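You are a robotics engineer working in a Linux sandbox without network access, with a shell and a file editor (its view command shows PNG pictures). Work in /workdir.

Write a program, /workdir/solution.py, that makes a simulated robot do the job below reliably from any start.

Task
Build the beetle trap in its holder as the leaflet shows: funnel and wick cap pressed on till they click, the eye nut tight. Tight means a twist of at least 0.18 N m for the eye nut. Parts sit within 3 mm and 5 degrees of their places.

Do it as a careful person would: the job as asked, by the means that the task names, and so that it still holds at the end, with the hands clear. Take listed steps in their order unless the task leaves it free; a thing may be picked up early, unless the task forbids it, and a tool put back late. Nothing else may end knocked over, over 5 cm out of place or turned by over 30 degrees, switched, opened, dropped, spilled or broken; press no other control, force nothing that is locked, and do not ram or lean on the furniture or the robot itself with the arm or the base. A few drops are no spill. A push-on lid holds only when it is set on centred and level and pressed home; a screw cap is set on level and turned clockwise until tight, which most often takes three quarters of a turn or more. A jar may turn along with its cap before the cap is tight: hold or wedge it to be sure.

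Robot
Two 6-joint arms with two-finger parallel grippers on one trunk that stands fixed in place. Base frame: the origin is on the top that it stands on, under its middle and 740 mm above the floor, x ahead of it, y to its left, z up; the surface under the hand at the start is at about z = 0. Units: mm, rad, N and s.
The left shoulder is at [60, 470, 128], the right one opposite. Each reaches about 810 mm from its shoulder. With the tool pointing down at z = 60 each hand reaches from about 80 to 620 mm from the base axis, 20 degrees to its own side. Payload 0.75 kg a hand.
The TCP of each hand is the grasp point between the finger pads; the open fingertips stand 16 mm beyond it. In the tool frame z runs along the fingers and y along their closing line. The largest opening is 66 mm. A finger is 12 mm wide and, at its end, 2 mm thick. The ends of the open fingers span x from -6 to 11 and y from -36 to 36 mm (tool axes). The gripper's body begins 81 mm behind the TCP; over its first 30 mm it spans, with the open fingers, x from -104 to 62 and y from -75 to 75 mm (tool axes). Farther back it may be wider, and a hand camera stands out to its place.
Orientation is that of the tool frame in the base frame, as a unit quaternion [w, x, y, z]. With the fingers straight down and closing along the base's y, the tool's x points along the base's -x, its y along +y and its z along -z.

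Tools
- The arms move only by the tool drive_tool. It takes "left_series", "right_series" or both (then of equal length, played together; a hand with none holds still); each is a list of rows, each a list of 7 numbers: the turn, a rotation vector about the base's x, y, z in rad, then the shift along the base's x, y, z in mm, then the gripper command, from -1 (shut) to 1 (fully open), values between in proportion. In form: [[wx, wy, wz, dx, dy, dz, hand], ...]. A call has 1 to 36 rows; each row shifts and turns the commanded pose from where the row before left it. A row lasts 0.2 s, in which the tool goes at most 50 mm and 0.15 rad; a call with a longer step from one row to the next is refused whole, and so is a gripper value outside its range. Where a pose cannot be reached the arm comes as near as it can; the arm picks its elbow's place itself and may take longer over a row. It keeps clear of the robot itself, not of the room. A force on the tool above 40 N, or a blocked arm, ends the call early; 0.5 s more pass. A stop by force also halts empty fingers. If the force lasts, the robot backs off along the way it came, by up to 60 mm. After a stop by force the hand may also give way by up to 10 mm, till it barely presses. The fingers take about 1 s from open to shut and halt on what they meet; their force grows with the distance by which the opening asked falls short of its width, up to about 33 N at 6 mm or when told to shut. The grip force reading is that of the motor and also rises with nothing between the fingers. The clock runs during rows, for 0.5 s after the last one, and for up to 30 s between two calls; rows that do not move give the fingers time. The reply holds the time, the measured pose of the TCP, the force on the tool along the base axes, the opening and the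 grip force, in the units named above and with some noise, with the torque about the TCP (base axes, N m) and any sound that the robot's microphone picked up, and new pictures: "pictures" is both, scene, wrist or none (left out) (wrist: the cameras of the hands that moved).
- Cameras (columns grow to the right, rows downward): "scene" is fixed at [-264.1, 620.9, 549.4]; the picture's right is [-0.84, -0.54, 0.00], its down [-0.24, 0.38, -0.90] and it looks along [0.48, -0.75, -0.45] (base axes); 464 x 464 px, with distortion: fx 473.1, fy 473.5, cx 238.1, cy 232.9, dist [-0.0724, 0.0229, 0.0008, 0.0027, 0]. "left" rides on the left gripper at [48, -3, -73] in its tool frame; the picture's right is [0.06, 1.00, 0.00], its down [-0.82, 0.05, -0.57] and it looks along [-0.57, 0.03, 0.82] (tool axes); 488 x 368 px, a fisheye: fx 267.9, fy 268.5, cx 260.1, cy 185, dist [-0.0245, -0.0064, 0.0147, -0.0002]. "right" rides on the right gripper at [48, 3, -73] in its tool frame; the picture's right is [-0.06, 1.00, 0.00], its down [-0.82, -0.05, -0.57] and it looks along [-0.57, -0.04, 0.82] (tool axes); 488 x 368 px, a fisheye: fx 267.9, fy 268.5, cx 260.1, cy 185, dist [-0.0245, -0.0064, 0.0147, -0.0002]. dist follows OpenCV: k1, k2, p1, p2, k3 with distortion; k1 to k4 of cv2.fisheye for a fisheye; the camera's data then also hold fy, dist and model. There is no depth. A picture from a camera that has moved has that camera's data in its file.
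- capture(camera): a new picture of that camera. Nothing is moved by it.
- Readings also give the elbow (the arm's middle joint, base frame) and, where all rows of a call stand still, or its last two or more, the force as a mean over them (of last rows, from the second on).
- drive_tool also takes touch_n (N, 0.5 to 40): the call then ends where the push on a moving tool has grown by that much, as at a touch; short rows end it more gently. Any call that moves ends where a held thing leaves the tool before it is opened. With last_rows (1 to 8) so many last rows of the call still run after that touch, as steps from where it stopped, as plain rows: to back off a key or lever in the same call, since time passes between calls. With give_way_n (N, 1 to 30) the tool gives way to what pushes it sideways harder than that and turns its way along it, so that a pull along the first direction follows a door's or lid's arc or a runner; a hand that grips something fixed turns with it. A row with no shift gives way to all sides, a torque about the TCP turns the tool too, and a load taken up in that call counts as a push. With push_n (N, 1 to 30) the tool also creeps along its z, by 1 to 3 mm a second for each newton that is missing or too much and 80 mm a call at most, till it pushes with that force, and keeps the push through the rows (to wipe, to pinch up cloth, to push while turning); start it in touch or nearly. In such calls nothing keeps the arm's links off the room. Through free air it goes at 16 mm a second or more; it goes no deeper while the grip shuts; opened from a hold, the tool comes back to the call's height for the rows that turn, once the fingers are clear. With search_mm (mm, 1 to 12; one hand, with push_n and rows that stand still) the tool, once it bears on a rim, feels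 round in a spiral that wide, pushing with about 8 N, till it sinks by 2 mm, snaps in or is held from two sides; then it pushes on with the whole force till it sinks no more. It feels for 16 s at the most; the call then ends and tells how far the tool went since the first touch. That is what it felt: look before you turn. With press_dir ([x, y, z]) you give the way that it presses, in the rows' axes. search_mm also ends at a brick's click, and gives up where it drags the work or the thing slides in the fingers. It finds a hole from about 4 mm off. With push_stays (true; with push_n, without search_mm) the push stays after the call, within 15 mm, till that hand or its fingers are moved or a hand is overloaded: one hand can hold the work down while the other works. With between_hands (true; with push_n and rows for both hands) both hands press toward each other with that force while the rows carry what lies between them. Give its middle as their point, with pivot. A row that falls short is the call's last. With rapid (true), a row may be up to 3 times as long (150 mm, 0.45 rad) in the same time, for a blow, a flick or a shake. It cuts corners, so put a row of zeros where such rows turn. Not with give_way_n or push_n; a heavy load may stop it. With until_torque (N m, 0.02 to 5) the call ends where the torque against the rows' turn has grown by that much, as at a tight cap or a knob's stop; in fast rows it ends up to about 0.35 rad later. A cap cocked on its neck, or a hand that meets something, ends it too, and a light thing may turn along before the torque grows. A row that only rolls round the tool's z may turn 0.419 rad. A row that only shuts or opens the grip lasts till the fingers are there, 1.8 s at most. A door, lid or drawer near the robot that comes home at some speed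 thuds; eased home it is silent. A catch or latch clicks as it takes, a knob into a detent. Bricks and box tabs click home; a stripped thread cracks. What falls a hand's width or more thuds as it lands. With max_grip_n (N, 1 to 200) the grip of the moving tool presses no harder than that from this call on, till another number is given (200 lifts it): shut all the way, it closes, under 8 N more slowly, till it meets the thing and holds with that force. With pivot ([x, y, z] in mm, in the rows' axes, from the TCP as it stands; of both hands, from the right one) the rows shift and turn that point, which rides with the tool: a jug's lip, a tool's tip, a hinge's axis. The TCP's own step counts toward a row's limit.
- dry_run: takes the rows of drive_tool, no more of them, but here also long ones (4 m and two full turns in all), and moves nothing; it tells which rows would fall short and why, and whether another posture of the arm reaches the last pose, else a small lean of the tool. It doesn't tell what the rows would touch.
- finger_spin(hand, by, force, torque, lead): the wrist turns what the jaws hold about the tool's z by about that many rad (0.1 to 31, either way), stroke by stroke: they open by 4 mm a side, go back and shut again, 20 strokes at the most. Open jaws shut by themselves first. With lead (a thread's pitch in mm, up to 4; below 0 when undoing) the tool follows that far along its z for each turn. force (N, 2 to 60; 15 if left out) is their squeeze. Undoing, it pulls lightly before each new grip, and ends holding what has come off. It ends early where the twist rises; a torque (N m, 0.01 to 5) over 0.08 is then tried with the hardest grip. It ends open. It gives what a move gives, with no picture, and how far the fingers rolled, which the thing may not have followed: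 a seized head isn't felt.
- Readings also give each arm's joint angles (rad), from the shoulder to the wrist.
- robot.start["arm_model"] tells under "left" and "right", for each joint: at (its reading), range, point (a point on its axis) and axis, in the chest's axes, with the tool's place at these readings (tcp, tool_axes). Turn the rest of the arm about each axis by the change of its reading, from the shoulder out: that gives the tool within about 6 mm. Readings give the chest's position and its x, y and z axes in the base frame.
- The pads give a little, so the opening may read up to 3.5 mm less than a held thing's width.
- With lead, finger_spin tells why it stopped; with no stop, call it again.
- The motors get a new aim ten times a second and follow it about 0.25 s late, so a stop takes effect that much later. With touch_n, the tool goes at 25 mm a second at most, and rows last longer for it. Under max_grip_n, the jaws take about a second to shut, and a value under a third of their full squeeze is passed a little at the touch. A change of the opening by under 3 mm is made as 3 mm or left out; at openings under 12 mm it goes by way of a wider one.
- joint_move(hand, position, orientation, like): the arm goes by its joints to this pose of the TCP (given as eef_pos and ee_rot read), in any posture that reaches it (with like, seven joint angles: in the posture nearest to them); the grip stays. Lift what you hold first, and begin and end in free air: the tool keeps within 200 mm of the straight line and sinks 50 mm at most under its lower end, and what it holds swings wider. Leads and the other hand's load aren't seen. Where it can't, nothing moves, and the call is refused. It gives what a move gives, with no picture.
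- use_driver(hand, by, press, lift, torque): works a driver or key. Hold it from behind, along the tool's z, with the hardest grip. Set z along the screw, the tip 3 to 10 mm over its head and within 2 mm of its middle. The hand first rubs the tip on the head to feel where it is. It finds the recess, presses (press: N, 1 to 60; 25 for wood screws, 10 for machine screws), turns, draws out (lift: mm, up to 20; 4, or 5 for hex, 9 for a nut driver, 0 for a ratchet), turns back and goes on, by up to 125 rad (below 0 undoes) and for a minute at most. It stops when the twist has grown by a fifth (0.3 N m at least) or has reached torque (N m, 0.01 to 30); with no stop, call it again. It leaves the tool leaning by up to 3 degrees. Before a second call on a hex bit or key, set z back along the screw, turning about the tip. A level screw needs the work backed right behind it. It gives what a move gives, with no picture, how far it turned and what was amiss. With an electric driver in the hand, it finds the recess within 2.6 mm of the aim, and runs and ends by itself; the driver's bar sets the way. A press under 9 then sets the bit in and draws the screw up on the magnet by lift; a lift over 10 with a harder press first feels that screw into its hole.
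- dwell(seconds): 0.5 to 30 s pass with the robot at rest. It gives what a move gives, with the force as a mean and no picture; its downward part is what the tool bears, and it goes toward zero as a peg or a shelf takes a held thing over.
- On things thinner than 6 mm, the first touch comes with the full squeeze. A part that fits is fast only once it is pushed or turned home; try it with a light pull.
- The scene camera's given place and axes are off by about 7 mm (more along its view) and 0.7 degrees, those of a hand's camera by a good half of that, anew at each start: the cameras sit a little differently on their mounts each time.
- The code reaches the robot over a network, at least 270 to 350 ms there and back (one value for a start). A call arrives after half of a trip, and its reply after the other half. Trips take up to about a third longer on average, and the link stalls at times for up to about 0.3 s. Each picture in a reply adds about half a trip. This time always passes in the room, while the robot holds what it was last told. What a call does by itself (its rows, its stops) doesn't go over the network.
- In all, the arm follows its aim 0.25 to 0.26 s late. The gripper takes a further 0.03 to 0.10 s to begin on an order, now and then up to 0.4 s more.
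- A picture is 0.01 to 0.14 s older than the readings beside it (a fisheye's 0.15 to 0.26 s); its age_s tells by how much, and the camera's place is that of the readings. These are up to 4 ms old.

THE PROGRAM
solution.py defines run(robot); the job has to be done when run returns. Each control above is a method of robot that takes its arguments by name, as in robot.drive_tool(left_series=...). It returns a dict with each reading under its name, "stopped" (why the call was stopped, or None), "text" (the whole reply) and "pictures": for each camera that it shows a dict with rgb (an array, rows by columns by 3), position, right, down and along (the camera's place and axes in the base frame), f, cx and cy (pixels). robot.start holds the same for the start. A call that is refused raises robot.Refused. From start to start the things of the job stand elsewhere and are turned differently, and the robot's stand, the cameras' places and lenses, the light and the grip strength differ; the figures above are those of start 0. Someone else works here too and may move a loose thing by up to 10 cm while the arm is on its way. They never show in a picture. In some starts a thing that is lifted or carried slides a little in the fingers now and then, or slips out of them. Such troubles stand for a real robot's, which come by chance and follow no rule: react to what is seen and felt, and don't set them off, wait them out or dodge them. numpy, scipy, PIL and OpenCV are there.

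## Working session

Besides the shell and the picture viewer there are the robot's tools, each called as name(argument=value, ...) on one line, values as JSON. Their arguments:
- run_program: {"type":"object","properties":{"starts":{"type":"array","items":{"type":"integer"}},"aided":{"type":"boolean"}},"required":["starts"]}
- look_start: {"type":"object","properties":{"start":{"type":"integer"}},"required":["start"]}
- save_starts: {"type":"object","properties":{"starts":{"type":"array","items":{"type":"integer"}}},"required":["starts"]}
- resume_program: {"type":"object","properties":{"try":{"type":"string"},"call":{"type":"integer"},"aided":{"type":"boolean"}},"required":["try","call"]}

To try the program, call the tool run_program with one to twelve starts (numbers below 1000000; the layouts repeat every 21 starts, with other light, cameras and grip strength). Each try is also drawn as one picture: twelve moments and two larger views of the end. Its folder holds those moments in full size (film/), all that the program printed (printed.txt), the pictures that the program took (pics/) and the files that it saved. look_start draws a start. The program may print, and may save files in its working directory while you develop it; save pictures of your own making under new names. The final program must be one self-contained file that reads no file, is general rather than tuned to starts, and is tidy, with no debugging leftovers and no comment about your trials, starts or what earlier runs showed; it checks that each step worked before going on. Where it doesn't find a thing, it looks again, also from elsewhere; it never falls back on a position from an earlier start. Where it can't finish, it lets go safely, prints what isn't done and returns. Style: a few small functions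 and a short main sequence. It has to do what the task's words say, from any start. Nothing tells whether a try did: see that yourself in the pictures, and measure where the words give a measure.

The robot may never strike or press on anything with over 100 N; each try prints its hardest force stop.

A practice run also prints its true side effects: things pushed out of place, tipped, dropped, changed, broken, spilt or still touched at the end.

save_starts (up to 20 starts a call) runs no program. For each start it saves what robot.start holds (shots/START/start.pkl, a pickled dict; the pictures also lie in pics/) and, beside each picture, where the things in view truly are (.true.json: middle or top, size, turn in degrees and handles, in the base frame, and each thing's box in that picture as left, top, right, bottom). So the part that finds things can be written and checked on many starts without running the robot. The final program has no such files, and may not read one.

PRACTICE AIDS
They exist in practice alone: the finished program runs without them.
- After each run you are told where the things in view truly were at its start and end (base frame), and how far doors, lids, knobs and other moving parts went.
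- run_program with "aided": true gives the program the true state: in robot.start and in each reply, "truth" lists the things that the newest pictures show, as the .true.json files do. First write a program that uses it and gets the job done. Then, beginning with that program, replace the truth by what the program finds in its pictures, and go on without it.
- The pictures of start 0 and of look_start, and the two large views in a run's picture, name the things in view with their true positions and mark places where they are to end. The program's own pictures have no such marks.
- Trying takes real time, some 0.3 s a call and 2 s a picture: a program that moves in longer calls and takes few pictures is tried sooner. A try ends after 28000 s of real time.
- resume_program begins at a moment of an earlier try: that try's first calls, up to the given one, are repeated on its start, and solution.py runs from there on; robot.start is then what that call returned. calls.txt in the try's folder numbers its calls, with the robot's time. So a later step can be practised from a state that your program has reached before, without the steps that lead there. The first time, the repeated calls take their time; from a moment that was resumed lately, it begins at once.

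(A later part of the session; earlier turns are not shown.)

```bash
cd /workdir && cat src/70_finding.py src/75_handling.py
```

```text
# ---------------------------------------------------------------- finding things

SURVEY = {
    "left": [(-25, -25, 110, -35, 95, -35), (-25, -15, 105, -35, 65, -120), (-45, 10, 75, -35, 80, -150),
             (-35, 10, 70, -40, 120, -100), (-55, 20, 50, -25, 115, -60), (-105, -20, 110, 40, 105, -75),
             (-105, -40, 120, 35, 75, 145), (-70, 10, 70, 35, 85, 80), (-65, 25, 40, 20, 110, 110),
             (-55, 20, 55, 35, 115, 140), (30, -45, 120, -30, 85, 85)],
    "right": [(85, -40, 115, -40, 95, -110), (85, -20, 105, -30, 105, -90), (70, 10, 75, -30, 75, -125),
              (55, 15, 55, -30, 120, -115), (25, -20, 110, -40, 85, -75), (-10, 0, 75, -20, 110, -120),
              (-30, -30, 115, 40, 95, 65), (-30, 10, 65, 20, 105, 145), (-40, -45, 125, 15, 60, 145),
              (30, 25, 45, 35, 110, 130), (55, 25, 45, 35, 100, 85), (80, -30, 115, -35, 100, 95),
              (65, -40, 115, 35, 85, 50), (60, -15, 100, 30, 105, 35)]}


def first_survey(arms):
    """Pictures of the whole table, from high above all that stands on it."""
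    for arm in arms:
        arm.glide(shift(z=max(0., 275 - arm.pose[2, 3])) @ arm.pose)
    views = []
    arms[1].play(swing(arms[1].goal, PARKED))
    for arm in arms:
        for posture in SURVEY[arm.side]:
            arm.play(swing(arm.goal, np.array(posture) * DEG), rest=2)
            views.append(arm.look())
    return views


def survey(arms):
    """Pictures of the whole table, from those places that are clear of what has been built."""
    views = []
    for arm in arms:
        park(arm.other)
        for posture in np.array(SURVEY[arm.side]) * DEG:
            if Space(arm).clearance(posture, OPEN) > 18:
                with contextlib.suppress(NoWay):
                    views.append(look_from(arm, posture))
    return views


def around(point, reach):
    return np.clip([point[:2] - reach, point[:2] + reach], *TABLE)


def find(thing, rests, views, others, area=TABLE):
    """Search the views for the thing; tells if it was found beyond doubt, and only then sets its pose."""
    best = 0., None
    for _ in range(3):
        if best[0] < thing.sure + .08:
            best = max(best, search(thing, rests, views, others, area), key=lambda found: found[0])
    DBG("find", thing.name, best[0], best[1] is not None and best[1][:3, 3], best[1] is not None and tilt_of(best[1]))
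    if best[0] > thing.sure:
        thing.pose = best[1]
    return best[0] > thing.sure


def find_part(part, rests, views, things):
    """Search near the part's last place, then the whole table, and then in and on the holder."""
    others, holder = known(things, part), named(things, "holder")
    areas = [TABLE] if part.last_pose is None else [around(part.last_pose[:3, 3], 170), TABLE]
    if any(find(part, rests, views, others, area) for area in areas) or holder.pose is None:
        return
    others.remove(holder)
    for floor, reach in ((8, 24), (36, 60)) if part.shape.radius < 40 else ():
        if find(part, [shift(z=floor) @ rest for rest in rests], views, others, around(holder.middle, reach)):
            return


def find_rack(views, things):
    """The fins that are still in the rack show where it is, and the rack which way they point."""
    rack, fins = named(things, "rack"), [thing for thing in things if thing.slot is not None]
    slots = np.array([fin.slot for fin in fins])
    tops = Thing("fin tops", Shape([box(-33, 33, y - 1.5, y + 1.5, 44, 132) for y in slots - slots.mean()], 4.),
                 "red", sure=.36)
    if not find(tops, [resting(tops.shape, floor=44)], views, [t for t in known(things, rack) if t not in fins]):
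        return
    views = facing(views, tops.middle)
    ways = [Thing("rack", RACK, "brown", tops.pose @ about(Z_AXIS, angle) @ shift(y=-slots.mean())) for angle in (0, 180)]
    rack.pose = max(ways, key=lambda way: refine([loose([way], .5, .1, .1, .3)], views, [tops], (3, 2)).score).pose
    for fin in fins:
        fin.pose = rack.pose @ shift(0, fin.slot, 8)


def find_all(views, things):
    """Find what is missing, big things first, so that they are not taken for small ones."""
    for name in ("roof", "rack", "funnel", "holder", "leaflet", "jar", "strainer", "cap", "nut", "vial"):
        thing = named(things, name)
        if thing.pose is not None:
            continue
        if name == "rack":
            find_rack(views, things)
        elif isinstance(thing, Part):
            find_part(thing, thing.rests, views, things)
        elif find(thing, [resting(thing.shape)], views, known(things)) and name == "holder":
            thing.pose = max((thing.pose @ Q for Q in QUARTERS), key=lambda pose: pose[0, 0])


def find_site(arms, things):
    """Nothing is moved before all that is big enough to be in the way has been found."""
    big = [thing for thing in things if thing.shape.radius > 50]
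    if any(thing.pose is None for thing in big):
        find_all(survey(arms), things)
    for thing in big:
        if thing.pose is None:
            raise Trouble(f"the {thing.name} is not to be seen")


def shows_at(part, pose, views, things):
    """Whether the views show the part at or near this pose; if so, that becomes its pose."""
    trial = Thing(part.name, part.shape, part.colour, pose)
    result = fit([loose([trial], 3, 1, 1, 3)], facing(views, trial.middle), known(things, part), 3, .5, (.6, .15))
    if result.support[trial] > part.sure:
        part.pose = result.poses[trial]
    return result.support[trial] > part.sure


def look_around(arm, part):
    """A few pictures of the part's last place, from above and from several sides."""
    park(arm.other)
    point, distance = part.last_pose[:3, 3] * [1, 1, 0], 220 + 2 * part.shape.radius
    places, views = list(viewpoints(arm, point, (distance,), rises=(55,))), []
    for place in places[::len(places) // 4 + 1]:
        with contextlib.suppress(NoWay):
            views.append(look_from(arm, place.joints))
    return views


def find_again(arms, part, hunches):
    """Look for a lost part: at the poses where it may well be, and then lying any way up."""
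    views, things = survey(arms), arms[0].things
    for arm in arms if part.lost else ():
        views += look_around(arm, part)
    KEEP(views, arms)
    if part.slot is not None:
        find_rack(views, things)
    if part.pose is None and not any(shows_at(part, pose, views, things) for pose in hunches):
        find_part(part, part.rests + part.falls, views, things)
    if part.pose is None:
        raise Trouble(f"the {part.name} is not to be seen")


# ---------------------------------------------------------------- planning a part's way to its seat
# A way is the list of a part's poses from free air to where it is left.

APPROACH = 70.
Move = collections.namedtuple("Move", "arm grip way")


def down_to(pose):
    return [shift(z=50) @ pose, pose]


def slant(tool):
    return np.arccos(np.clip(-tool[2, 2], -1, 1)) / DEG


@functools.cache
def hand_tree(width):
    return cKDTree(hand_points(width)[0])


def hands_meet(giver, taker):
    """Whether two hands are in each other's way as one takes a part over from the other."""
    tree = hand_tree(opening(giver))
    poses = [shift(z=a) @ inv(giver.pose) @ taker.pose @ shift(z=-b) for a, b in ((0, 0), (0, 35), (35, 0))]
    return any(tree.query(carry(pose, tree.data), distance_upper_bound=12)[0].min() < 12 for pose in poses)


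class Planner:
    """Chooses arms and grips that move a part with the most room to spare."""

    def __init__(self, arms, part):
        self.arms, self.part, self.rooms = arms, part, {}
        self.spaces = {arm: Space(arm, [part], alone=True) for arm in arms}
        self.held = [(arm, Grip(inv(arm.hold), arm.held_width, 0.)) for arm in arms if arm.load is part]

    def room(self, arm, grip, way):
        """Room for a hand that holds the part along the way, and comes or goes at its end."""
        key = arm, id(grip), np.array(way).tobytes()
        if key not in self.rooms:
            held = [(pose @ grip.pose, grip.width) for pose in way]
            free = [(held[-1][0] @ shift(z=-back), opening(grip)) for back in (0, APPROACH / 2, APPROACH)]
            self.rooms[key] = self.spaces[arm].room(held + free) if slant(held[-1][0]) < 110 else -1.
        return self.rooms[key]

    def moves(self, start, ways):
        """Feasible moves with their costs and merits, the cheapest first; start or ways may be None."""
        held, options = self.held if start is self.part.pose else [], []
        for (arm, grip), way in itertools.product(held or itertools.product(self.arms, self.part.grips), ways or [None]):
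            legs = ([] if way is None else [way]) + ([] if start is None or held else [down_to(start)])
            cost = grip.cost + sum(slant(leg[-1] @ grip.pose) for leg in legs) / 40 + (arm.side == "left")
            options.append((cost, legs, Move(arm, grip, way)))
        for cost, legs, move in sorted(options, key=lambda option: option[0]):
            if all(self.room(move.arm, move.grip, leg) > 1.5 for leg in legs):
                yield cost, min([7.] + [self.room(move.arm, move.grip, leg) for leg in legs]) - cost, move

    def best(self, start, ways):
        best = -np.inf, None
        for cost, merit, move in self.moves(start, ways):
            if 7 - cost <= best[0]:
                break
            best = max(best, (merit, move), key=lambda b: b[0])
        return best[1]

    def is_free(self, pose):
        points, holder = carry(pose, self.part.shape.cloud), named(self.arms[0].things, "holder")
        return (self.spaces[self.arms[0]].tree.query(points)[0].min() > 35
                and np.linalg.norm(points[:, :2] - holder.pose[:2, 3], axis=1).min() > 110)

    def places(self, ways, later=None):
        """Ways down to free places from which the part can go on along one of the ways (in a later planner's world)."""
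        later, found, stands = later or self, [], self.part.stands or [grounded(self.part.shape, self.part.pose)]
        for _ in range(200):
            stand = stands[RANDOM.integers(len(stands))]
            pose = shift(*RANDOM.uniform([130, -450], [480, 150])) @ about(Z_AXIS, RANDOM.uniform(0, 360)) @ stand
            if len(found) < 12 and self.is_free(pose) and next(later.moves(pose, ways), None):
                found.append(down_to(pose))
        return found

    def over_table(self, ways, later=None):
        """The first of the moves that lead to one of the ways by setting the part down in between."""
        for _ in range(2):
            ways, later = self.places(ways, later), None
            move = ways and self.best(self.part.pose, ways)
            if move or not ways:
                return move

    def meeting(self, giver, taker):
        """A pose in the air where one hand can take the part from the other, or None."""
        if hands_meet(giver.grip, taker.grip):
            return None
        a, b = giver.grip.pose[:3, 2], taker.grip.pose[:3, 2]
        own, across = inv(frame(a - b, a + b, self.part.shape.middle)), taker.arm.shoulder - giver.arm.shoulder
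        poses = [frame(unit(across) + RANDOM.normal(size=3) * .3, [.3, 0, -1] + RANDOM.normal(size=3) * .4,
                       RANDOM.uniform([200, -100, 170], [420, 150, 330])) @ own for _ in range(150)]
        eases = [min(ease(move.arm, joints_for(move.arm.shoulder, pose @ move.grip.pose)) for move in (giver, taker))
                 for pose in poses]
        for k in np.argsort(eases)[::-1][:25]:
            load = carry(poses[k], self.part.shape.cloud)
            if eases[k] > 25 and self.spaces[giver.arm].around(load) > 19 and all(
                    self.room(move.arm, move.grip, [poses[k]]) > 14 for move in (giver, taker)):
                return poses[k]

    def chain(self, giver, takers, handovers):
        """Moves from the giver to one of the takers with so many handovers in the air, or None."""
        spares = [Move(giver.arm.other, grip, None) for grip in self.part.spare_grips if takers]
        for taker in takers if handovers == 1 else spares:
            pose = self.meeting(giver, taker)
            rest = pose is not None and ([taker] if handovers == 1 else self.chain(taker, takers, handovers - 1))
            if rest:
                return [giver._replace(way=[pose]), *rest]

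    def relay(self, ways):
        """Moves from hand to hand, the last along one of the ways; or None."""
        givers, takers = ([move for *_, move in sorted(self.moves(*ends), key=lambda m: -m[1])]
                          for ends in ((self.part.pose, None), (None, ways)))
        for handovers, tries in ((1, [takers[:8], takers[8:]]), (2, [takers[:8]]), (3, [takers[:8]])):
            for some, giver in itertools.product(tries, givers if handovers == 1 else givers[:10]):
                moves = self.chain(giver, [t for t in some if (t.arm is giver.arm) == (handovers == 2)], handovers)
                if moves:
                    return moves


# ---------------------------------------------------------------- taking things and setting them down

def holds(arm, width):
    return max(width - 5, .6) < arm.width < width + 2.5


def spinning(part):
    """Neither the table nor the fingers keep a round part from turning about its axis."""
    return Slack([part], part.pose, 0, (0, 0, {NUT: 10, STRAINER: 8, ROOF: 3}.get(part.shape, 0)))


def in_hand(arm):
    """How the load may have slid between the pads."""
    return [Slack([arm.load], arm.pose, (3, .5, 3), (.5, 6, .5)), spinning(arm.load)]


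def recheck(arm, part):
    """Look if the part is still where it was thought to be, and correct its pose."""
    if part is arm.other.load:
        slacks = [*in_hand(arm.other), loose([part], 2, 2, .5, .5)]
    elif part.slot is not None:
        fins = [thing for thing in known(arm.things) if thing.slot is not None]
        slacks = [Slack([part], part.pose, (1, .3, .1), (1, .2, .3)),
                  loose([*fins, named(arm.things, "rack")], 3, 1, .3, 1.5)]
    else:
        slacks = [loose([part], 4, .7, .7, 6), spinning(part)]
    result = fit(slacks, [arm.look()], known(arm.things), 8, view_slack=(.2, .05))
    if result.support[part] < (min(part.sure, .45) if part.last_pose is None else .3):
        raise Trouble("the handover failed") if arm.other.load else Lost(part, "is not where it was")
    adopt(result)


def watch_hold(arm):
    """Correct the hold by what the own camera shows of it."""
    result = fit(in_hand(arm), [arm.look()], known(arm.things) + arm.body(), 6, view_slack=(.4, .1))
    if result.support[arm.load] > .33:
        arm.carry(arm.load, inv(arm.pose) @ result.poses[arm.load])


def grasp(arm, part, grip):
    arm.fingers = 1.
    travel(arm, arm.joints_at(part.pose @ grip.pose @ shift(z=-APPROACH)))
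    planned, planned_grip = part.pose, grip.pose
    recheck(arm, part)
    if part.round:
        grip = grip._replace(pose=turn([0, 0, -gap(shift(), inv(planned) @ part.pose)[5]]) @ grip.pose)
    arm.set_fingers(opening(grip))
    if all(arm.move(part.pose @ grip.pose @ shift(z=-back)) for back in (25, 8, 0)):
        DBG("take", gap(part.pose @ grip.pose, arm.pose))
        arm.set_fingers(0., max_grip_n=part.squeeze)
    DBG("grip", part.name, arm.width, grip.width, arm.reply[arm.side + "_gripper_force"])
    if not holds(arm, grip.width):
        arm.set_fingers(opening(grip))
        arm.move(part.pose @ grip.pose @ shift(z=-APPROACH))
        part.grips = [g._replace(cost=g.cost + 2 * (apart(g.pose, planned_grip)[1] < 25)) for g in part.grips]
        raise Trouble(f"the hand missed the {part.name}")
    slip = gap(shift(), inv(arm.pose) @ part.pose @ grip.pose) * [1, 0, 1, 0, 1, 0]
    arm.carry(part, nudge(shift(), slip) @ inv(grip.pose))
    arm.held_width, part.slot = grip.width, None


def take(arm, part, grip):
    park(arm.other)
    if arm.load is not part:
        grasp(arm, part, grip)
        arm.glide(shift(z=50) @ arm.pose)


def take_over(arm, grip, pose):
    giver, part = arm.other, arm.other.load
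    travel(giver, giver.joints_at(pose @ inv(giver.hold)))
    grasp(arm, part, grip)
    let_go(giver)
    giver.move(giver.pose @ shift(z=-35))


def let_go(arm):
    """Open the fingers a little and draw them back."""
    arm.set_fingers(arm.width + 12)
    arm.carry(None)
    arm.move(arm.pose @ shift(z=-30))


def set_down(arm, pose):
    part = arm.load
    travel(arm, arm.joints_at(shift(z=50) @ pose @ inv(arm.hold)))
    watch_hold(arm)
    tool = pose @ inv(arm.hold)
    for height in (15, 5):
        arm.move(shift(z=height) @ tool)
    arm.glide(shift(z=-1.5) @ tool, 3.)
    DBG("set down", gap(tool, arm.pose))
    let_go(arm)
    part.pose = pose


def shift_over_table(part, move):
    if not move:
        raise Trouble(f"no hand can bring the {part.name} to its place")
    DBG("over table", part.name, move.arm.side, move.way[-1][:3, 3])
    take(move.arm, part, move.grip)
    set_down(move.arm, move.way[-1])


def fetch(arms, part, ways):
    """Get the part into a hand that can bring it along one of the ways; returns that move."""
    for _ in range(4):
        planner = Planner(arms, part)
        move = planner.best(part.pose, ways)
        moves = [move] if move else part.spare_grips and planner.relay(ways)
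        if moves:
            DBG("moves", part.name, *[(m.arm.side, round(slant(m.way[-1] @ m.grip.pose))) for m in moves])
            take(moves[0].arm, part, moves[0].grip)
            for giver, taker in itertools.pairwise(moves):
                take_over(taker.arm, taker.grip, giver.way[-1])
            return moves[-1]
        shift_over_table(part, part.stands and planner.over_table(ways))
    raise Trouble(f"the {part.name} does not get nearer to its place")


def withdraw(arm):
    """Draw an empty hand straight back from what is near it, and then up, as far as there is room."""
    for step in range(0 if arm.load else 7):
        space = Space(arm)
        now = space.clearance(arm.joints, arm.width)
        pose = arm.pose @ shift(z=-25) if now < 10 and step < 3 else shift(z=35) @ arm.pose
        q = arm.joints_at(pose)
        if (now < 10 or pose[2, 3] < 260) and ease(arm, q) > 0 and space.clearance(q, arm.width) > min(10, now - 1):
            arm.move(pose)


def put_down(arms):
    """Set down what a hand still holds: on a free place, or else as low as it gets."""
    for arm in (arm for arm in arms if arm.load):
        with contextlib.suppress(Trouble):
            shift_over_table(arm.load, Planner(arms, arm.load).over_table(None))
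        if arm.load:
            part, lowest = arm.load, carry(arm.load.pose, arm.load.shape.cloud)[:, 2].min()
            arm.move(shift(z=-lowest) @ arm.pose, touch_n=8)
            let_go(arm)
            raise Lost(part, "was let go")
```

```bash
cd /workdir && cat src/80_joining.py src/82_nut.py src/90_main.py
```

```text
# ---------------------------------------------------------------- joining parts

class Joint:
    """A part and its seats on the base. Offsets are poses of the part in its seat's axes.

    entry: the height at which the two first meet; mouth: where that is on the base; clicks: it has a catch;
    firm: the base stays put if the part is rubbed over it.
    """
    MISSES = [(0, 0, 0), (0, 0, 0), (1, 1, 2), (-1, -1, -2), (1, -1, -3), (-1, 1, 3)]

    def __init__(self, part, base, seats, entry, mouth=None, clicks=False, firm=False):
        self.part, self.base, self.seats, self.entry, self.clicks, self.firm = part, base, seats, entry, clicks, firm
        self.arm, self.seat, self.mouth, self.done = None, seats[0], mouth or (0, 0, entry), False

    @property
    def way(self):
        return [shift(z=self.entry + 13), shift(z=self.entry / 2), shift()]

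    @property
    def ways(self):
        return [[self.base.pose @ seat @ offset for offset in self.way] for seat in self.seats]

    @property
    def offset(self):
        return inv(self.base.pose @ self.seat) @ self.part.pose

    @property
    def trap(self):
        return [thing for thing in self.arm.things if thing.joined]

    def hunches(self, things):
        """Where a lost part is most likely to be, but for on the table."""
        last = self.part.last_pose
        if last is None:
            return []
        seat = self.base.pose @ self.seat
        return [seat, last] if np.linalg.norm((last - seat)[:2, 3]) < 25 else [last]

    def built(self):
        return {thing: inv(self.base.pose) @ thing.pose for thing in self.trap if thing is not self.part}

    def rebuild(self, built):
        """Let all that is joined follow the base to its corrected pose."""
        for thing, pose in built.items():
            thing.pose = self.base.pose @ pose

    def tool_at(self, offset):
        return self.base.pose @ self.seat @ offset @ inv(self.arm.hold)

    def sits(self, within=2.5):
        lean = np.linalg.norm(gap(shift(), self.offset)[3:5 if self.part.round else 6]) / DEG
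        return np.linalg.norm(carry(self.offset, self.part.shape.middle) - self.part.shape.middle) < within and lean < 4

    def base_slacks(self, *riders):
        """The fins hide the funnel's post, so they stand in for it."""
        fins = [thing for thing in self.trap if thing.shape is FIN and self.base.shape is FUNNEL]
        return [loose([self.base, *fins, *riders], 1.5, 1, .25 if self.base.shape is HOLDER else .6, 1),
                *[Slack([fin], fin.pose, (1, .3, .3), (.3, .5, .5)) for fin in fins]]

    def swept(self):
        """The part and the arm that holds it, at the places that they are yet to pass."""
        tools = [self.tool_at(offset) for offset in self.way]
        tools += [tools[-1] @ shift(z=-back) for back in (30, 65)]
        return [*[Thing("part", self.part.shape, pose=tool @ self.arm.hold) for tool in tools[:-2]],
                *[link for tool in tools for link in self.arm.body(self.arm.joints_at(tool))]]

    def measure(self, slacks, own, count):
        """Fit part and base to the own hand's picture and to some from the other hand."""
        arm, others, built = self.arm, known(self.arm.things) + self.arm.body(), self.built()
        target, avoid = carry(self.base.pose @ self.seat, self.mouth), self.swept() if arm.load else ()
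        result = fit(slacks, [own, *observe(arm.other, target, slacks, others, count, [own], avoid)], others, 7)
        if min(result.support[self.part], result.support[self.base]) < .25:
            return False
        adopt(result)
        self.rebuild(built)
        DBG("measured", self.part.name, gap(shift(), self.offset))
        return True

    def sight(self, count):
        """Measure how the held part lies to the base; tells if both were seen."""
        arm, part, own = self.arm, self.part, self.arm.look()
        seen = self.measure([*in_hand(arm), *self.base_slacks(), Slack([part, own], arm.pose, 2, .5)], own, count)
        arm.carry(part, inv(arm.pose) @ part.pose)
        return seen

    def check(self):
        """Measure if the part that was let go sits as it should."""
        for count in (1, 3):
            slacks = [loose([self.part], 1.5, 1.5, 1, 1.5), spinning(self.part), *self.base_slacks(self.part)]
            if self.measure(slacks, self.arm.look(), count) and self.sits():
                return True
        return False

    def follow(self, offsets, stride=3.):
        """Go through these offsets, as long as nothing holds the part up."""
        for offset in offsets:
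            self.arm.move(self.tool_at(offset), stride)
            DBG("follow", offset[:3, 3], gap(offset, self.offset))
            if offset[2, 3] < min(self.offset[2, 3] - 4.5, self.entry):
                self.arm.relax()
                return False
        return True

    def lower(self, x, y, yaw):
        miss = shift(x, y) @ about(Z_AXIS, yaw)
        heights = [self.entry + 9, self.entry + 6, self.entry + 3, max(self.entry - 7, 2)]
        return (self.follow([shift(z=height) @ miss for height in heights])
                and self.follow([shift(z=height) for height in np.arange(self.entry - 17, 2, -10)]))

    def seek(self):
        """After a miss: feel round for the way in, if the base bears that, and look how far the part has got."""
        if self.firm and self.offset[2, 3] > self.entry - 4:
            self.arm.play([], rest=4, push_n=5, search_mm=5, press_dir=[0, 0, -1])
            DBG("sought", gap(shift(), self.offset))
        return self.sight(1) and self.sits(4)

    def press(self):
        """Press the part home, if need be till it clicks; tells if it got there."""
        arm, down = self.arm, -self.base.pose[:3, 2]
        for force in (10, 21, 28, 34) if self.clicks else (4,):
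            free = arm.push(self.tool_at(shift()), force * down, self.part.pose[:3, 3])
            height = self.offset[2, 3]
            DBG("press", force, gap(shift(), self.offset), arm.reply[arm.side + "_wrist_force"])
            if arm.clicked or not free or height > 5:
                break
        arm.relax()
        DBG("relaxed", gap(shift(), self.offset), arm.reply[arm.side + "_wrist_force"])
        return arm.clicked if self.clicks else height < 2.5

    def back_off(self):
        """Draw the part straight up from where it is, till it is clear of the base."""
        tool = self.arm.pose
        for height in np.arange(10, self.way[0][2, 3] - self.offset[2, 3] + 5, 10):
            self.arm.move(shift(z=height) @ tool, 4.)

    def bring(self, arms):
        move = fetch(arms, self.part, self.ways)
        self.arm, self.seat = move.arm, inv(self.base.pose) @ move.way[-1]
        travel(self.arm, self.arm.joints_at(self.tool_at(shift(z=10) @ self.way[0])))

    def insert(self):
        self.arm.clicked = False
        for miss in self.MISSES:
            self.arm.move(self.tool_at(self.way[0]), 6.)
            if not self.sight(2):
                raise Trouble(f"the {self.part.name} does not show as it should in the hand")
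            if self.lower(*miss) and self.press() or self.seek() and self.press():
                return
            self.back_off()
        raise Trouble(f"the {self.part.name} does not go in")

    def place(self, arms):
        self.bring(arms)
        self.insert()
        let_go(self.arm)
        self.arm.move(self.arm.pose @ shift(z=-35))
        if not self.check():
            raise Trouble(f"the {self.part.name} does not sit as it should")
        self.part.joined = True

    def finish(self, arms):
        """The seats are all alike, so the part counts as sitting in the first."""
        self.part.pose = self.base.pose @ self.seats[0]

    def locate(self, arms):
        if self.part.pose is None:
            find_again(arms, self.part, self.hunches(arms[0].things))

    def make(self, arms):
        self.locate(arms)
        if not self.part.joined:
            self.place(arms)
        self.finish(arms)
        self.done = True


class FinJoint(Joint):
    """A fin goes into the post's groove with its lower corner first, and then down into the rim's fork."""

    @staticmethod
    def tipped(x, y, z):
        return shift(x - 33, y, z) @ about(Y_AXIS, 2.5) @ shift(33)

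    @property
    def way(self):
        return [self.tipped(15, 0, 40), shift(1, 0, 25), shift()]

    def hunches(self, things):
        slots = [named(things, "rack").pose @ shift(0, y, 8) for y in SLOTS]
        fins = [thing for thing in known(things) if thing.shape is FIN]
        return super().hunches(things) + [slot for slot in slots if all(apart(slot, f.pose)[0] > 20 for f in fins)]

    def lower(self, x, y, yaw):
        self.follow([self.tipped(out, y, 38) for out in (11.5, 9.5, 7.5)])
        zigzag = [(5, 0, 37), (4, 1.2, 35), (3, -1.2, 33), (2, 1.8, 31), (1.5, -1.8, 29), (1.5, 0, 27)]
        self.arm.play([self.arm.joints_at(self.tool_at(self.tipped(*step))) for step in np.repeat(zigzag, 2, 0)])
        swung = shift(-33) @ about(Z_AXIS, yaw) @ shift(33)
        return self.follow([shift(.5, 0, 18) @ swung, shift(z=13) @ swung, shift(z=9.5) @ swung, shift(z=1) @ swung])


class RoofJoint(Joint):
    """The roof's square hole takes the stud first; the stud then shows in it, and tells where the post is."""

    def find_stud(self):
        view, roof = self.arm.look(), self.part
        seen = refine([loose([roof], 1, 1, 1, 1)], [view], self.arm.body(), (4, 3, 2, 2), (.01, .01)).poses[roof]
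        tip = carry(seen @ inv(roof.pose) @ self.base.pose, (0, 0, 198))
        away = unit((tip - view.pose[:3, 3]) * [1, 1, 0])
        rim = np.array([carry(about(Z_AXIS, angle), away) for angle in range(-105, 106, 15)])
        steps = np.mgrid[-4:4.1:.2, -4:4.1:.2, 0:1].reshape(3, -1).T
        inner, outer = (sample(view.likeness("red"), view.pixels(tip + steps[:, None] + rim * radius)).mean(1)
                        for radius in (2.5, 3.5))
        DBG("stud", steps[(outer - inner).argmax()], (outer - inner).max(), gap(shift(), self.offset))
        if (outer - inner).max() > .6:
            for thing in self.trap:
                thing.pose = shift(*steps[(outer - inner).argmax()]) @ thing.pose

    def lower(self, x, y, yaw):
        if not self.follow([shift(x, y, height) for height in (40.5, 37.5, 34.5, 24.5)]):
            return False
        for twist in (0, 0, 2, -2, 4, -4):
            self.follow([shift(z=height) @ about(Z_AXIS, twist) for height in (20.5, 16.5)])
            self.find_stud()
            if self.follow([shift(z=height) @ about(Z_AXIS, twist) for height in (16, 5)]):
                return True
        return False


class NutJoint(Joint):
    """The nut is set on the stud from the side, and then turned from above, half a turn at a time."""
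    THREAD, TORQUE, WIDE = 3.5, .36, 52.

    def sits(self, within=2.5):
        return np.linalg.norm(self.offset[:2, 3]) < within + 1 and self.offset[2, 3] < within

    def stand(self, height=0.):
        """A posture with a finger on either side of the eye, leaning no more than the reach demands."""
        point = carry(self.base.pose @ self.seat, (0, 0, 12 + height))
        out = unit((point - self.arm.shoulder) * [1, 1, 0])
        for lean in np.arange(0, .6, .01):
            tools = [frame(way * self.part.pose[:3, 0], lean * out - Z_AXIS, point) @ shift(z=-9) for way in (1, -1)]
            q = min((self.arm.joints_at(tool) for tool in tools), key=lambda q: abs(q[5] + 1.3))
            if ease(self.arm, q) > 3:
                return q
        raise Trouble("the nut is out of reach from above")

    def find_eye(self):
        """Measure from the own hand how the nut is turned, and how far it has come down."""
        view, built = self.arm.look(), self.built()
        height = np.clip(self.offset[2, 3], -self.THREAD, 0)
        self.part.pose = self.base.pose @ self.seat @ frame(self.offset[:3, 0], Z_AXIS, (0, 0, height))
        slacks = [loose([self.part], .2, .7, .3, 18), loose([self.base, self.part], 1.5, 1, .5, 1)]
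        result = fit(slacks, [view], known(self.arm.things), 8, .45)
        if min(result.support.values()) < .25:
            raise Trouble("the nut does not show on the stud")
        adopt(result)
        self.rebuild(built)
        DBG("eye", gap(shift(), self.offset))

    def twist(self, angle, stride):
        """Roll the hand clockwise; tells if the twist ended that."""
        arm, start = self.arm, self.arm.joints[5]
        rolls = np.arange(stride / 2, min(angle, HIGHEST[5] - .05 - start), stride)
        arm.play([arm.goal + np.eye(6)[5] * roll for roll in rolls], until_torque=self.TORQUE)
        turned = arm.joints[5] - start
        DBG("twist", turned / DEG, gap(arm.tool_at(self.stand()), arm.pose)[:3], arm.reply[arm.side + "_torque"][2], arm.reply[arm.side + "_wrist_force"], arm.width)
        self.part.pose = self.part.pose @ turn([0, 0, -turned]) @ shift(z=-turned / 2 / np.pi)
        return "torque" in arm.stop

    def stroke(self):
        """Grip the nut and turn it; tells if it is tight, which takes two stops by the twist."""
        arm = self.arm
        self.find_eye()
        if apart(arm.pose, arm.tool_at(self.stand()))[0] > 3.5:
            arm.move(arm.tool_at(self.stand()))
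        arm.play(swing(arm.goal, np.r_[arm.goal[:5], self.stand()[5]]))
        arm.set_fingers(0., max_grip_n=200)
        DBG("grip", arm.width, gap(arm.tool_at(self.stand()), arm.pose), arm.reply[arm.side + "_torque"][2], arm.reply[arm.side + "_wrist_force"])
        if not holds(arm, 20.):
            raise Trouble("the hand missed the nut")
        tight = self.twist(np.pi, .09) and self.twist(1.2, .03)
        arm.set_fingers(self.WIDE)
        arm.play(swing(arm.goal, np.r_[arm.goal[:5], self.stand()[5]]))
        return tight

    def finish(self, arms):
        self.arm = arm = min(arms, key=lambda a: np.linalg.norm(a.shoulder - self.part.middle))
        park(arm.other)
        arm.set_fingers(self.WIDE)
        travel(arm, self.stand(60))
        for height in (45, 25, 10):
            arm.move(arm.tool_at(self.stand(height)))
        tight = any(self.stroke() for _ in range(16))
        self.find_eye()
        for height in (10, 30, 60):
            arm.move(arm.tool_at(self.stand(height)))
        if not (tight and self.check() and self.offset[2, 3] < -1.5):
            raise Trouble("the nut is not tight")


# ---------------------------------------------------------------- the job

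def set_up(robot):
    things = [*fixtures(), *make_parts(), Thing("holder", HOLDER, "brown"), Thing("rack", RACK, "brown"),
              Thing("leaflet", LEAFLET, "pale")]
    arms = left, right = Arm(robot, "left", things), Arm(robot, "right", things)
    left.other, right.other = right, left
    return arms, things


def leaflet_steps(things):
    holder, jar, strainer, funnel, roof, nut, vial, cap = (
        named(things, name) for name in "holder jar strainer funnel roof nut vial cap".split())
    spins = [about(Z_AXIS, angle) for angle in range(0, 360, 30)]
    return [Joint(jar, holder, [shift(z=8) @ Q for Q in QUARTERS], 28, firm=True),
            Joint(strainer, jar, [shift(z=3) @ Q for Q in QUARTERS], 72),
            Joint(funnel, jar, [shift(z=66.5) @ Q for Q in QUARTERS], 8.5, clicks=True, firm=True),
            *[FinJoint(named(things, f"fin {k}"), funnel, [Q @ shift(39, 0, 42.5)], 0, (-10, 0, 60))
              for k, Q in enumerate(QUARTERS, 1)],
            RoofJoint(roof, funnel, [shift(z=160.5) @ about(Z_AXIS, -90)], 31.5),
            NutJoint(nut, roof, [shift(z=27.5) @ spin for spin in spins], 10),
            Joint(vial, roof, [shift(30, -30, -28.5) @ spin for spin in spins], 41),
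            Joint(cap, vial, [shift(z=50.5) @ spin for spin in spins], 10, clicks=True)]


@contextlib.contextmanager
def imagined(steps):
    """The parts as they will be after these steps."""
    poses = {step.part: step.part.pose for step in steps}
    for step in steps:
        step.part.pose = step.base.pose @ step.seats[0]
    yield
    for part, pose in poses.items():
        part.pose = pose


def make_room(arms, steps):
    """Move parts aside that lie where the trap is to stand, or that it would keep the hands from."""
    site = steps[0].base.pose[:2, 3]
    for k, step in enumerate(steps):
        part = step.part
        if part.lost:
            step.locate(arms)
        if k and part.stands and part.pose is not None and np.linalg.norm(part.middle[:2] - site) < 260:
            with imagined(steps[:k]):
                later, ways = Planner(arms, part), step.ways
            on_site = np.linalg.norm(part.middle[:2] - site) < 70
            if on_site or not (later.best(part.pose, ways) or later.over_table(ways)):
                shift_over_table(part, Planner(arms, part).over_table(ways, later))


def persist(arms, action, tries=7):
    """Carry out the action; after a trouble get clear, look for what is lost, and try again."""
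    for attempt in range(1, tries + 1):
        try:
            for arm in arms if attempt > 1 else ():
                withdraw(arm)
            if attempt in (4, 6):
                put_down(arms)
            return action()
        except Trouble as trouble:
            DBG("TROUBLE", trouble)
            print(f"{trouble}{'; trying again' * (attempt < tries)}")
    raise Trouble("giving up")


def build(arms, things, steps):
    views = first_survey(arms)
    calibrate(arms, views)
    find_all(views, things)
    KEEP(views, arms)
    persist(arms, lambda: find_site(arms, things))
    CHECKPOINT(arms, "found")
    with contextlib.suppress(Trouble):
        persist(arms, lambda: make_room(arms, steps), 3)
    for step in steps:
        persist(arms, functools.partial(step.make, arms))
        CHECKPOINT(arms, step.part.name.replace(" ", ""))


def run(robot):
    arms, things = set_up(robot)
    steps = leaflet_steps(things)
    try:
        build(arms, things, steps)
    except Exception as error:
        DBG(traceback.format_exc())
        print(f"Stopped: {error}")
    with contextlib.suppress(Trouble):
        put_down(arms)
    for arm in arms:
        with contextlib.suppress(Trouble):
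            withdraw(arm)
            park(arm)
    missing = [step.part.name for step in steps if not step.done]
    print("Not fitted: " + ", ".join(missing) if missing else "The trap is built.")
```

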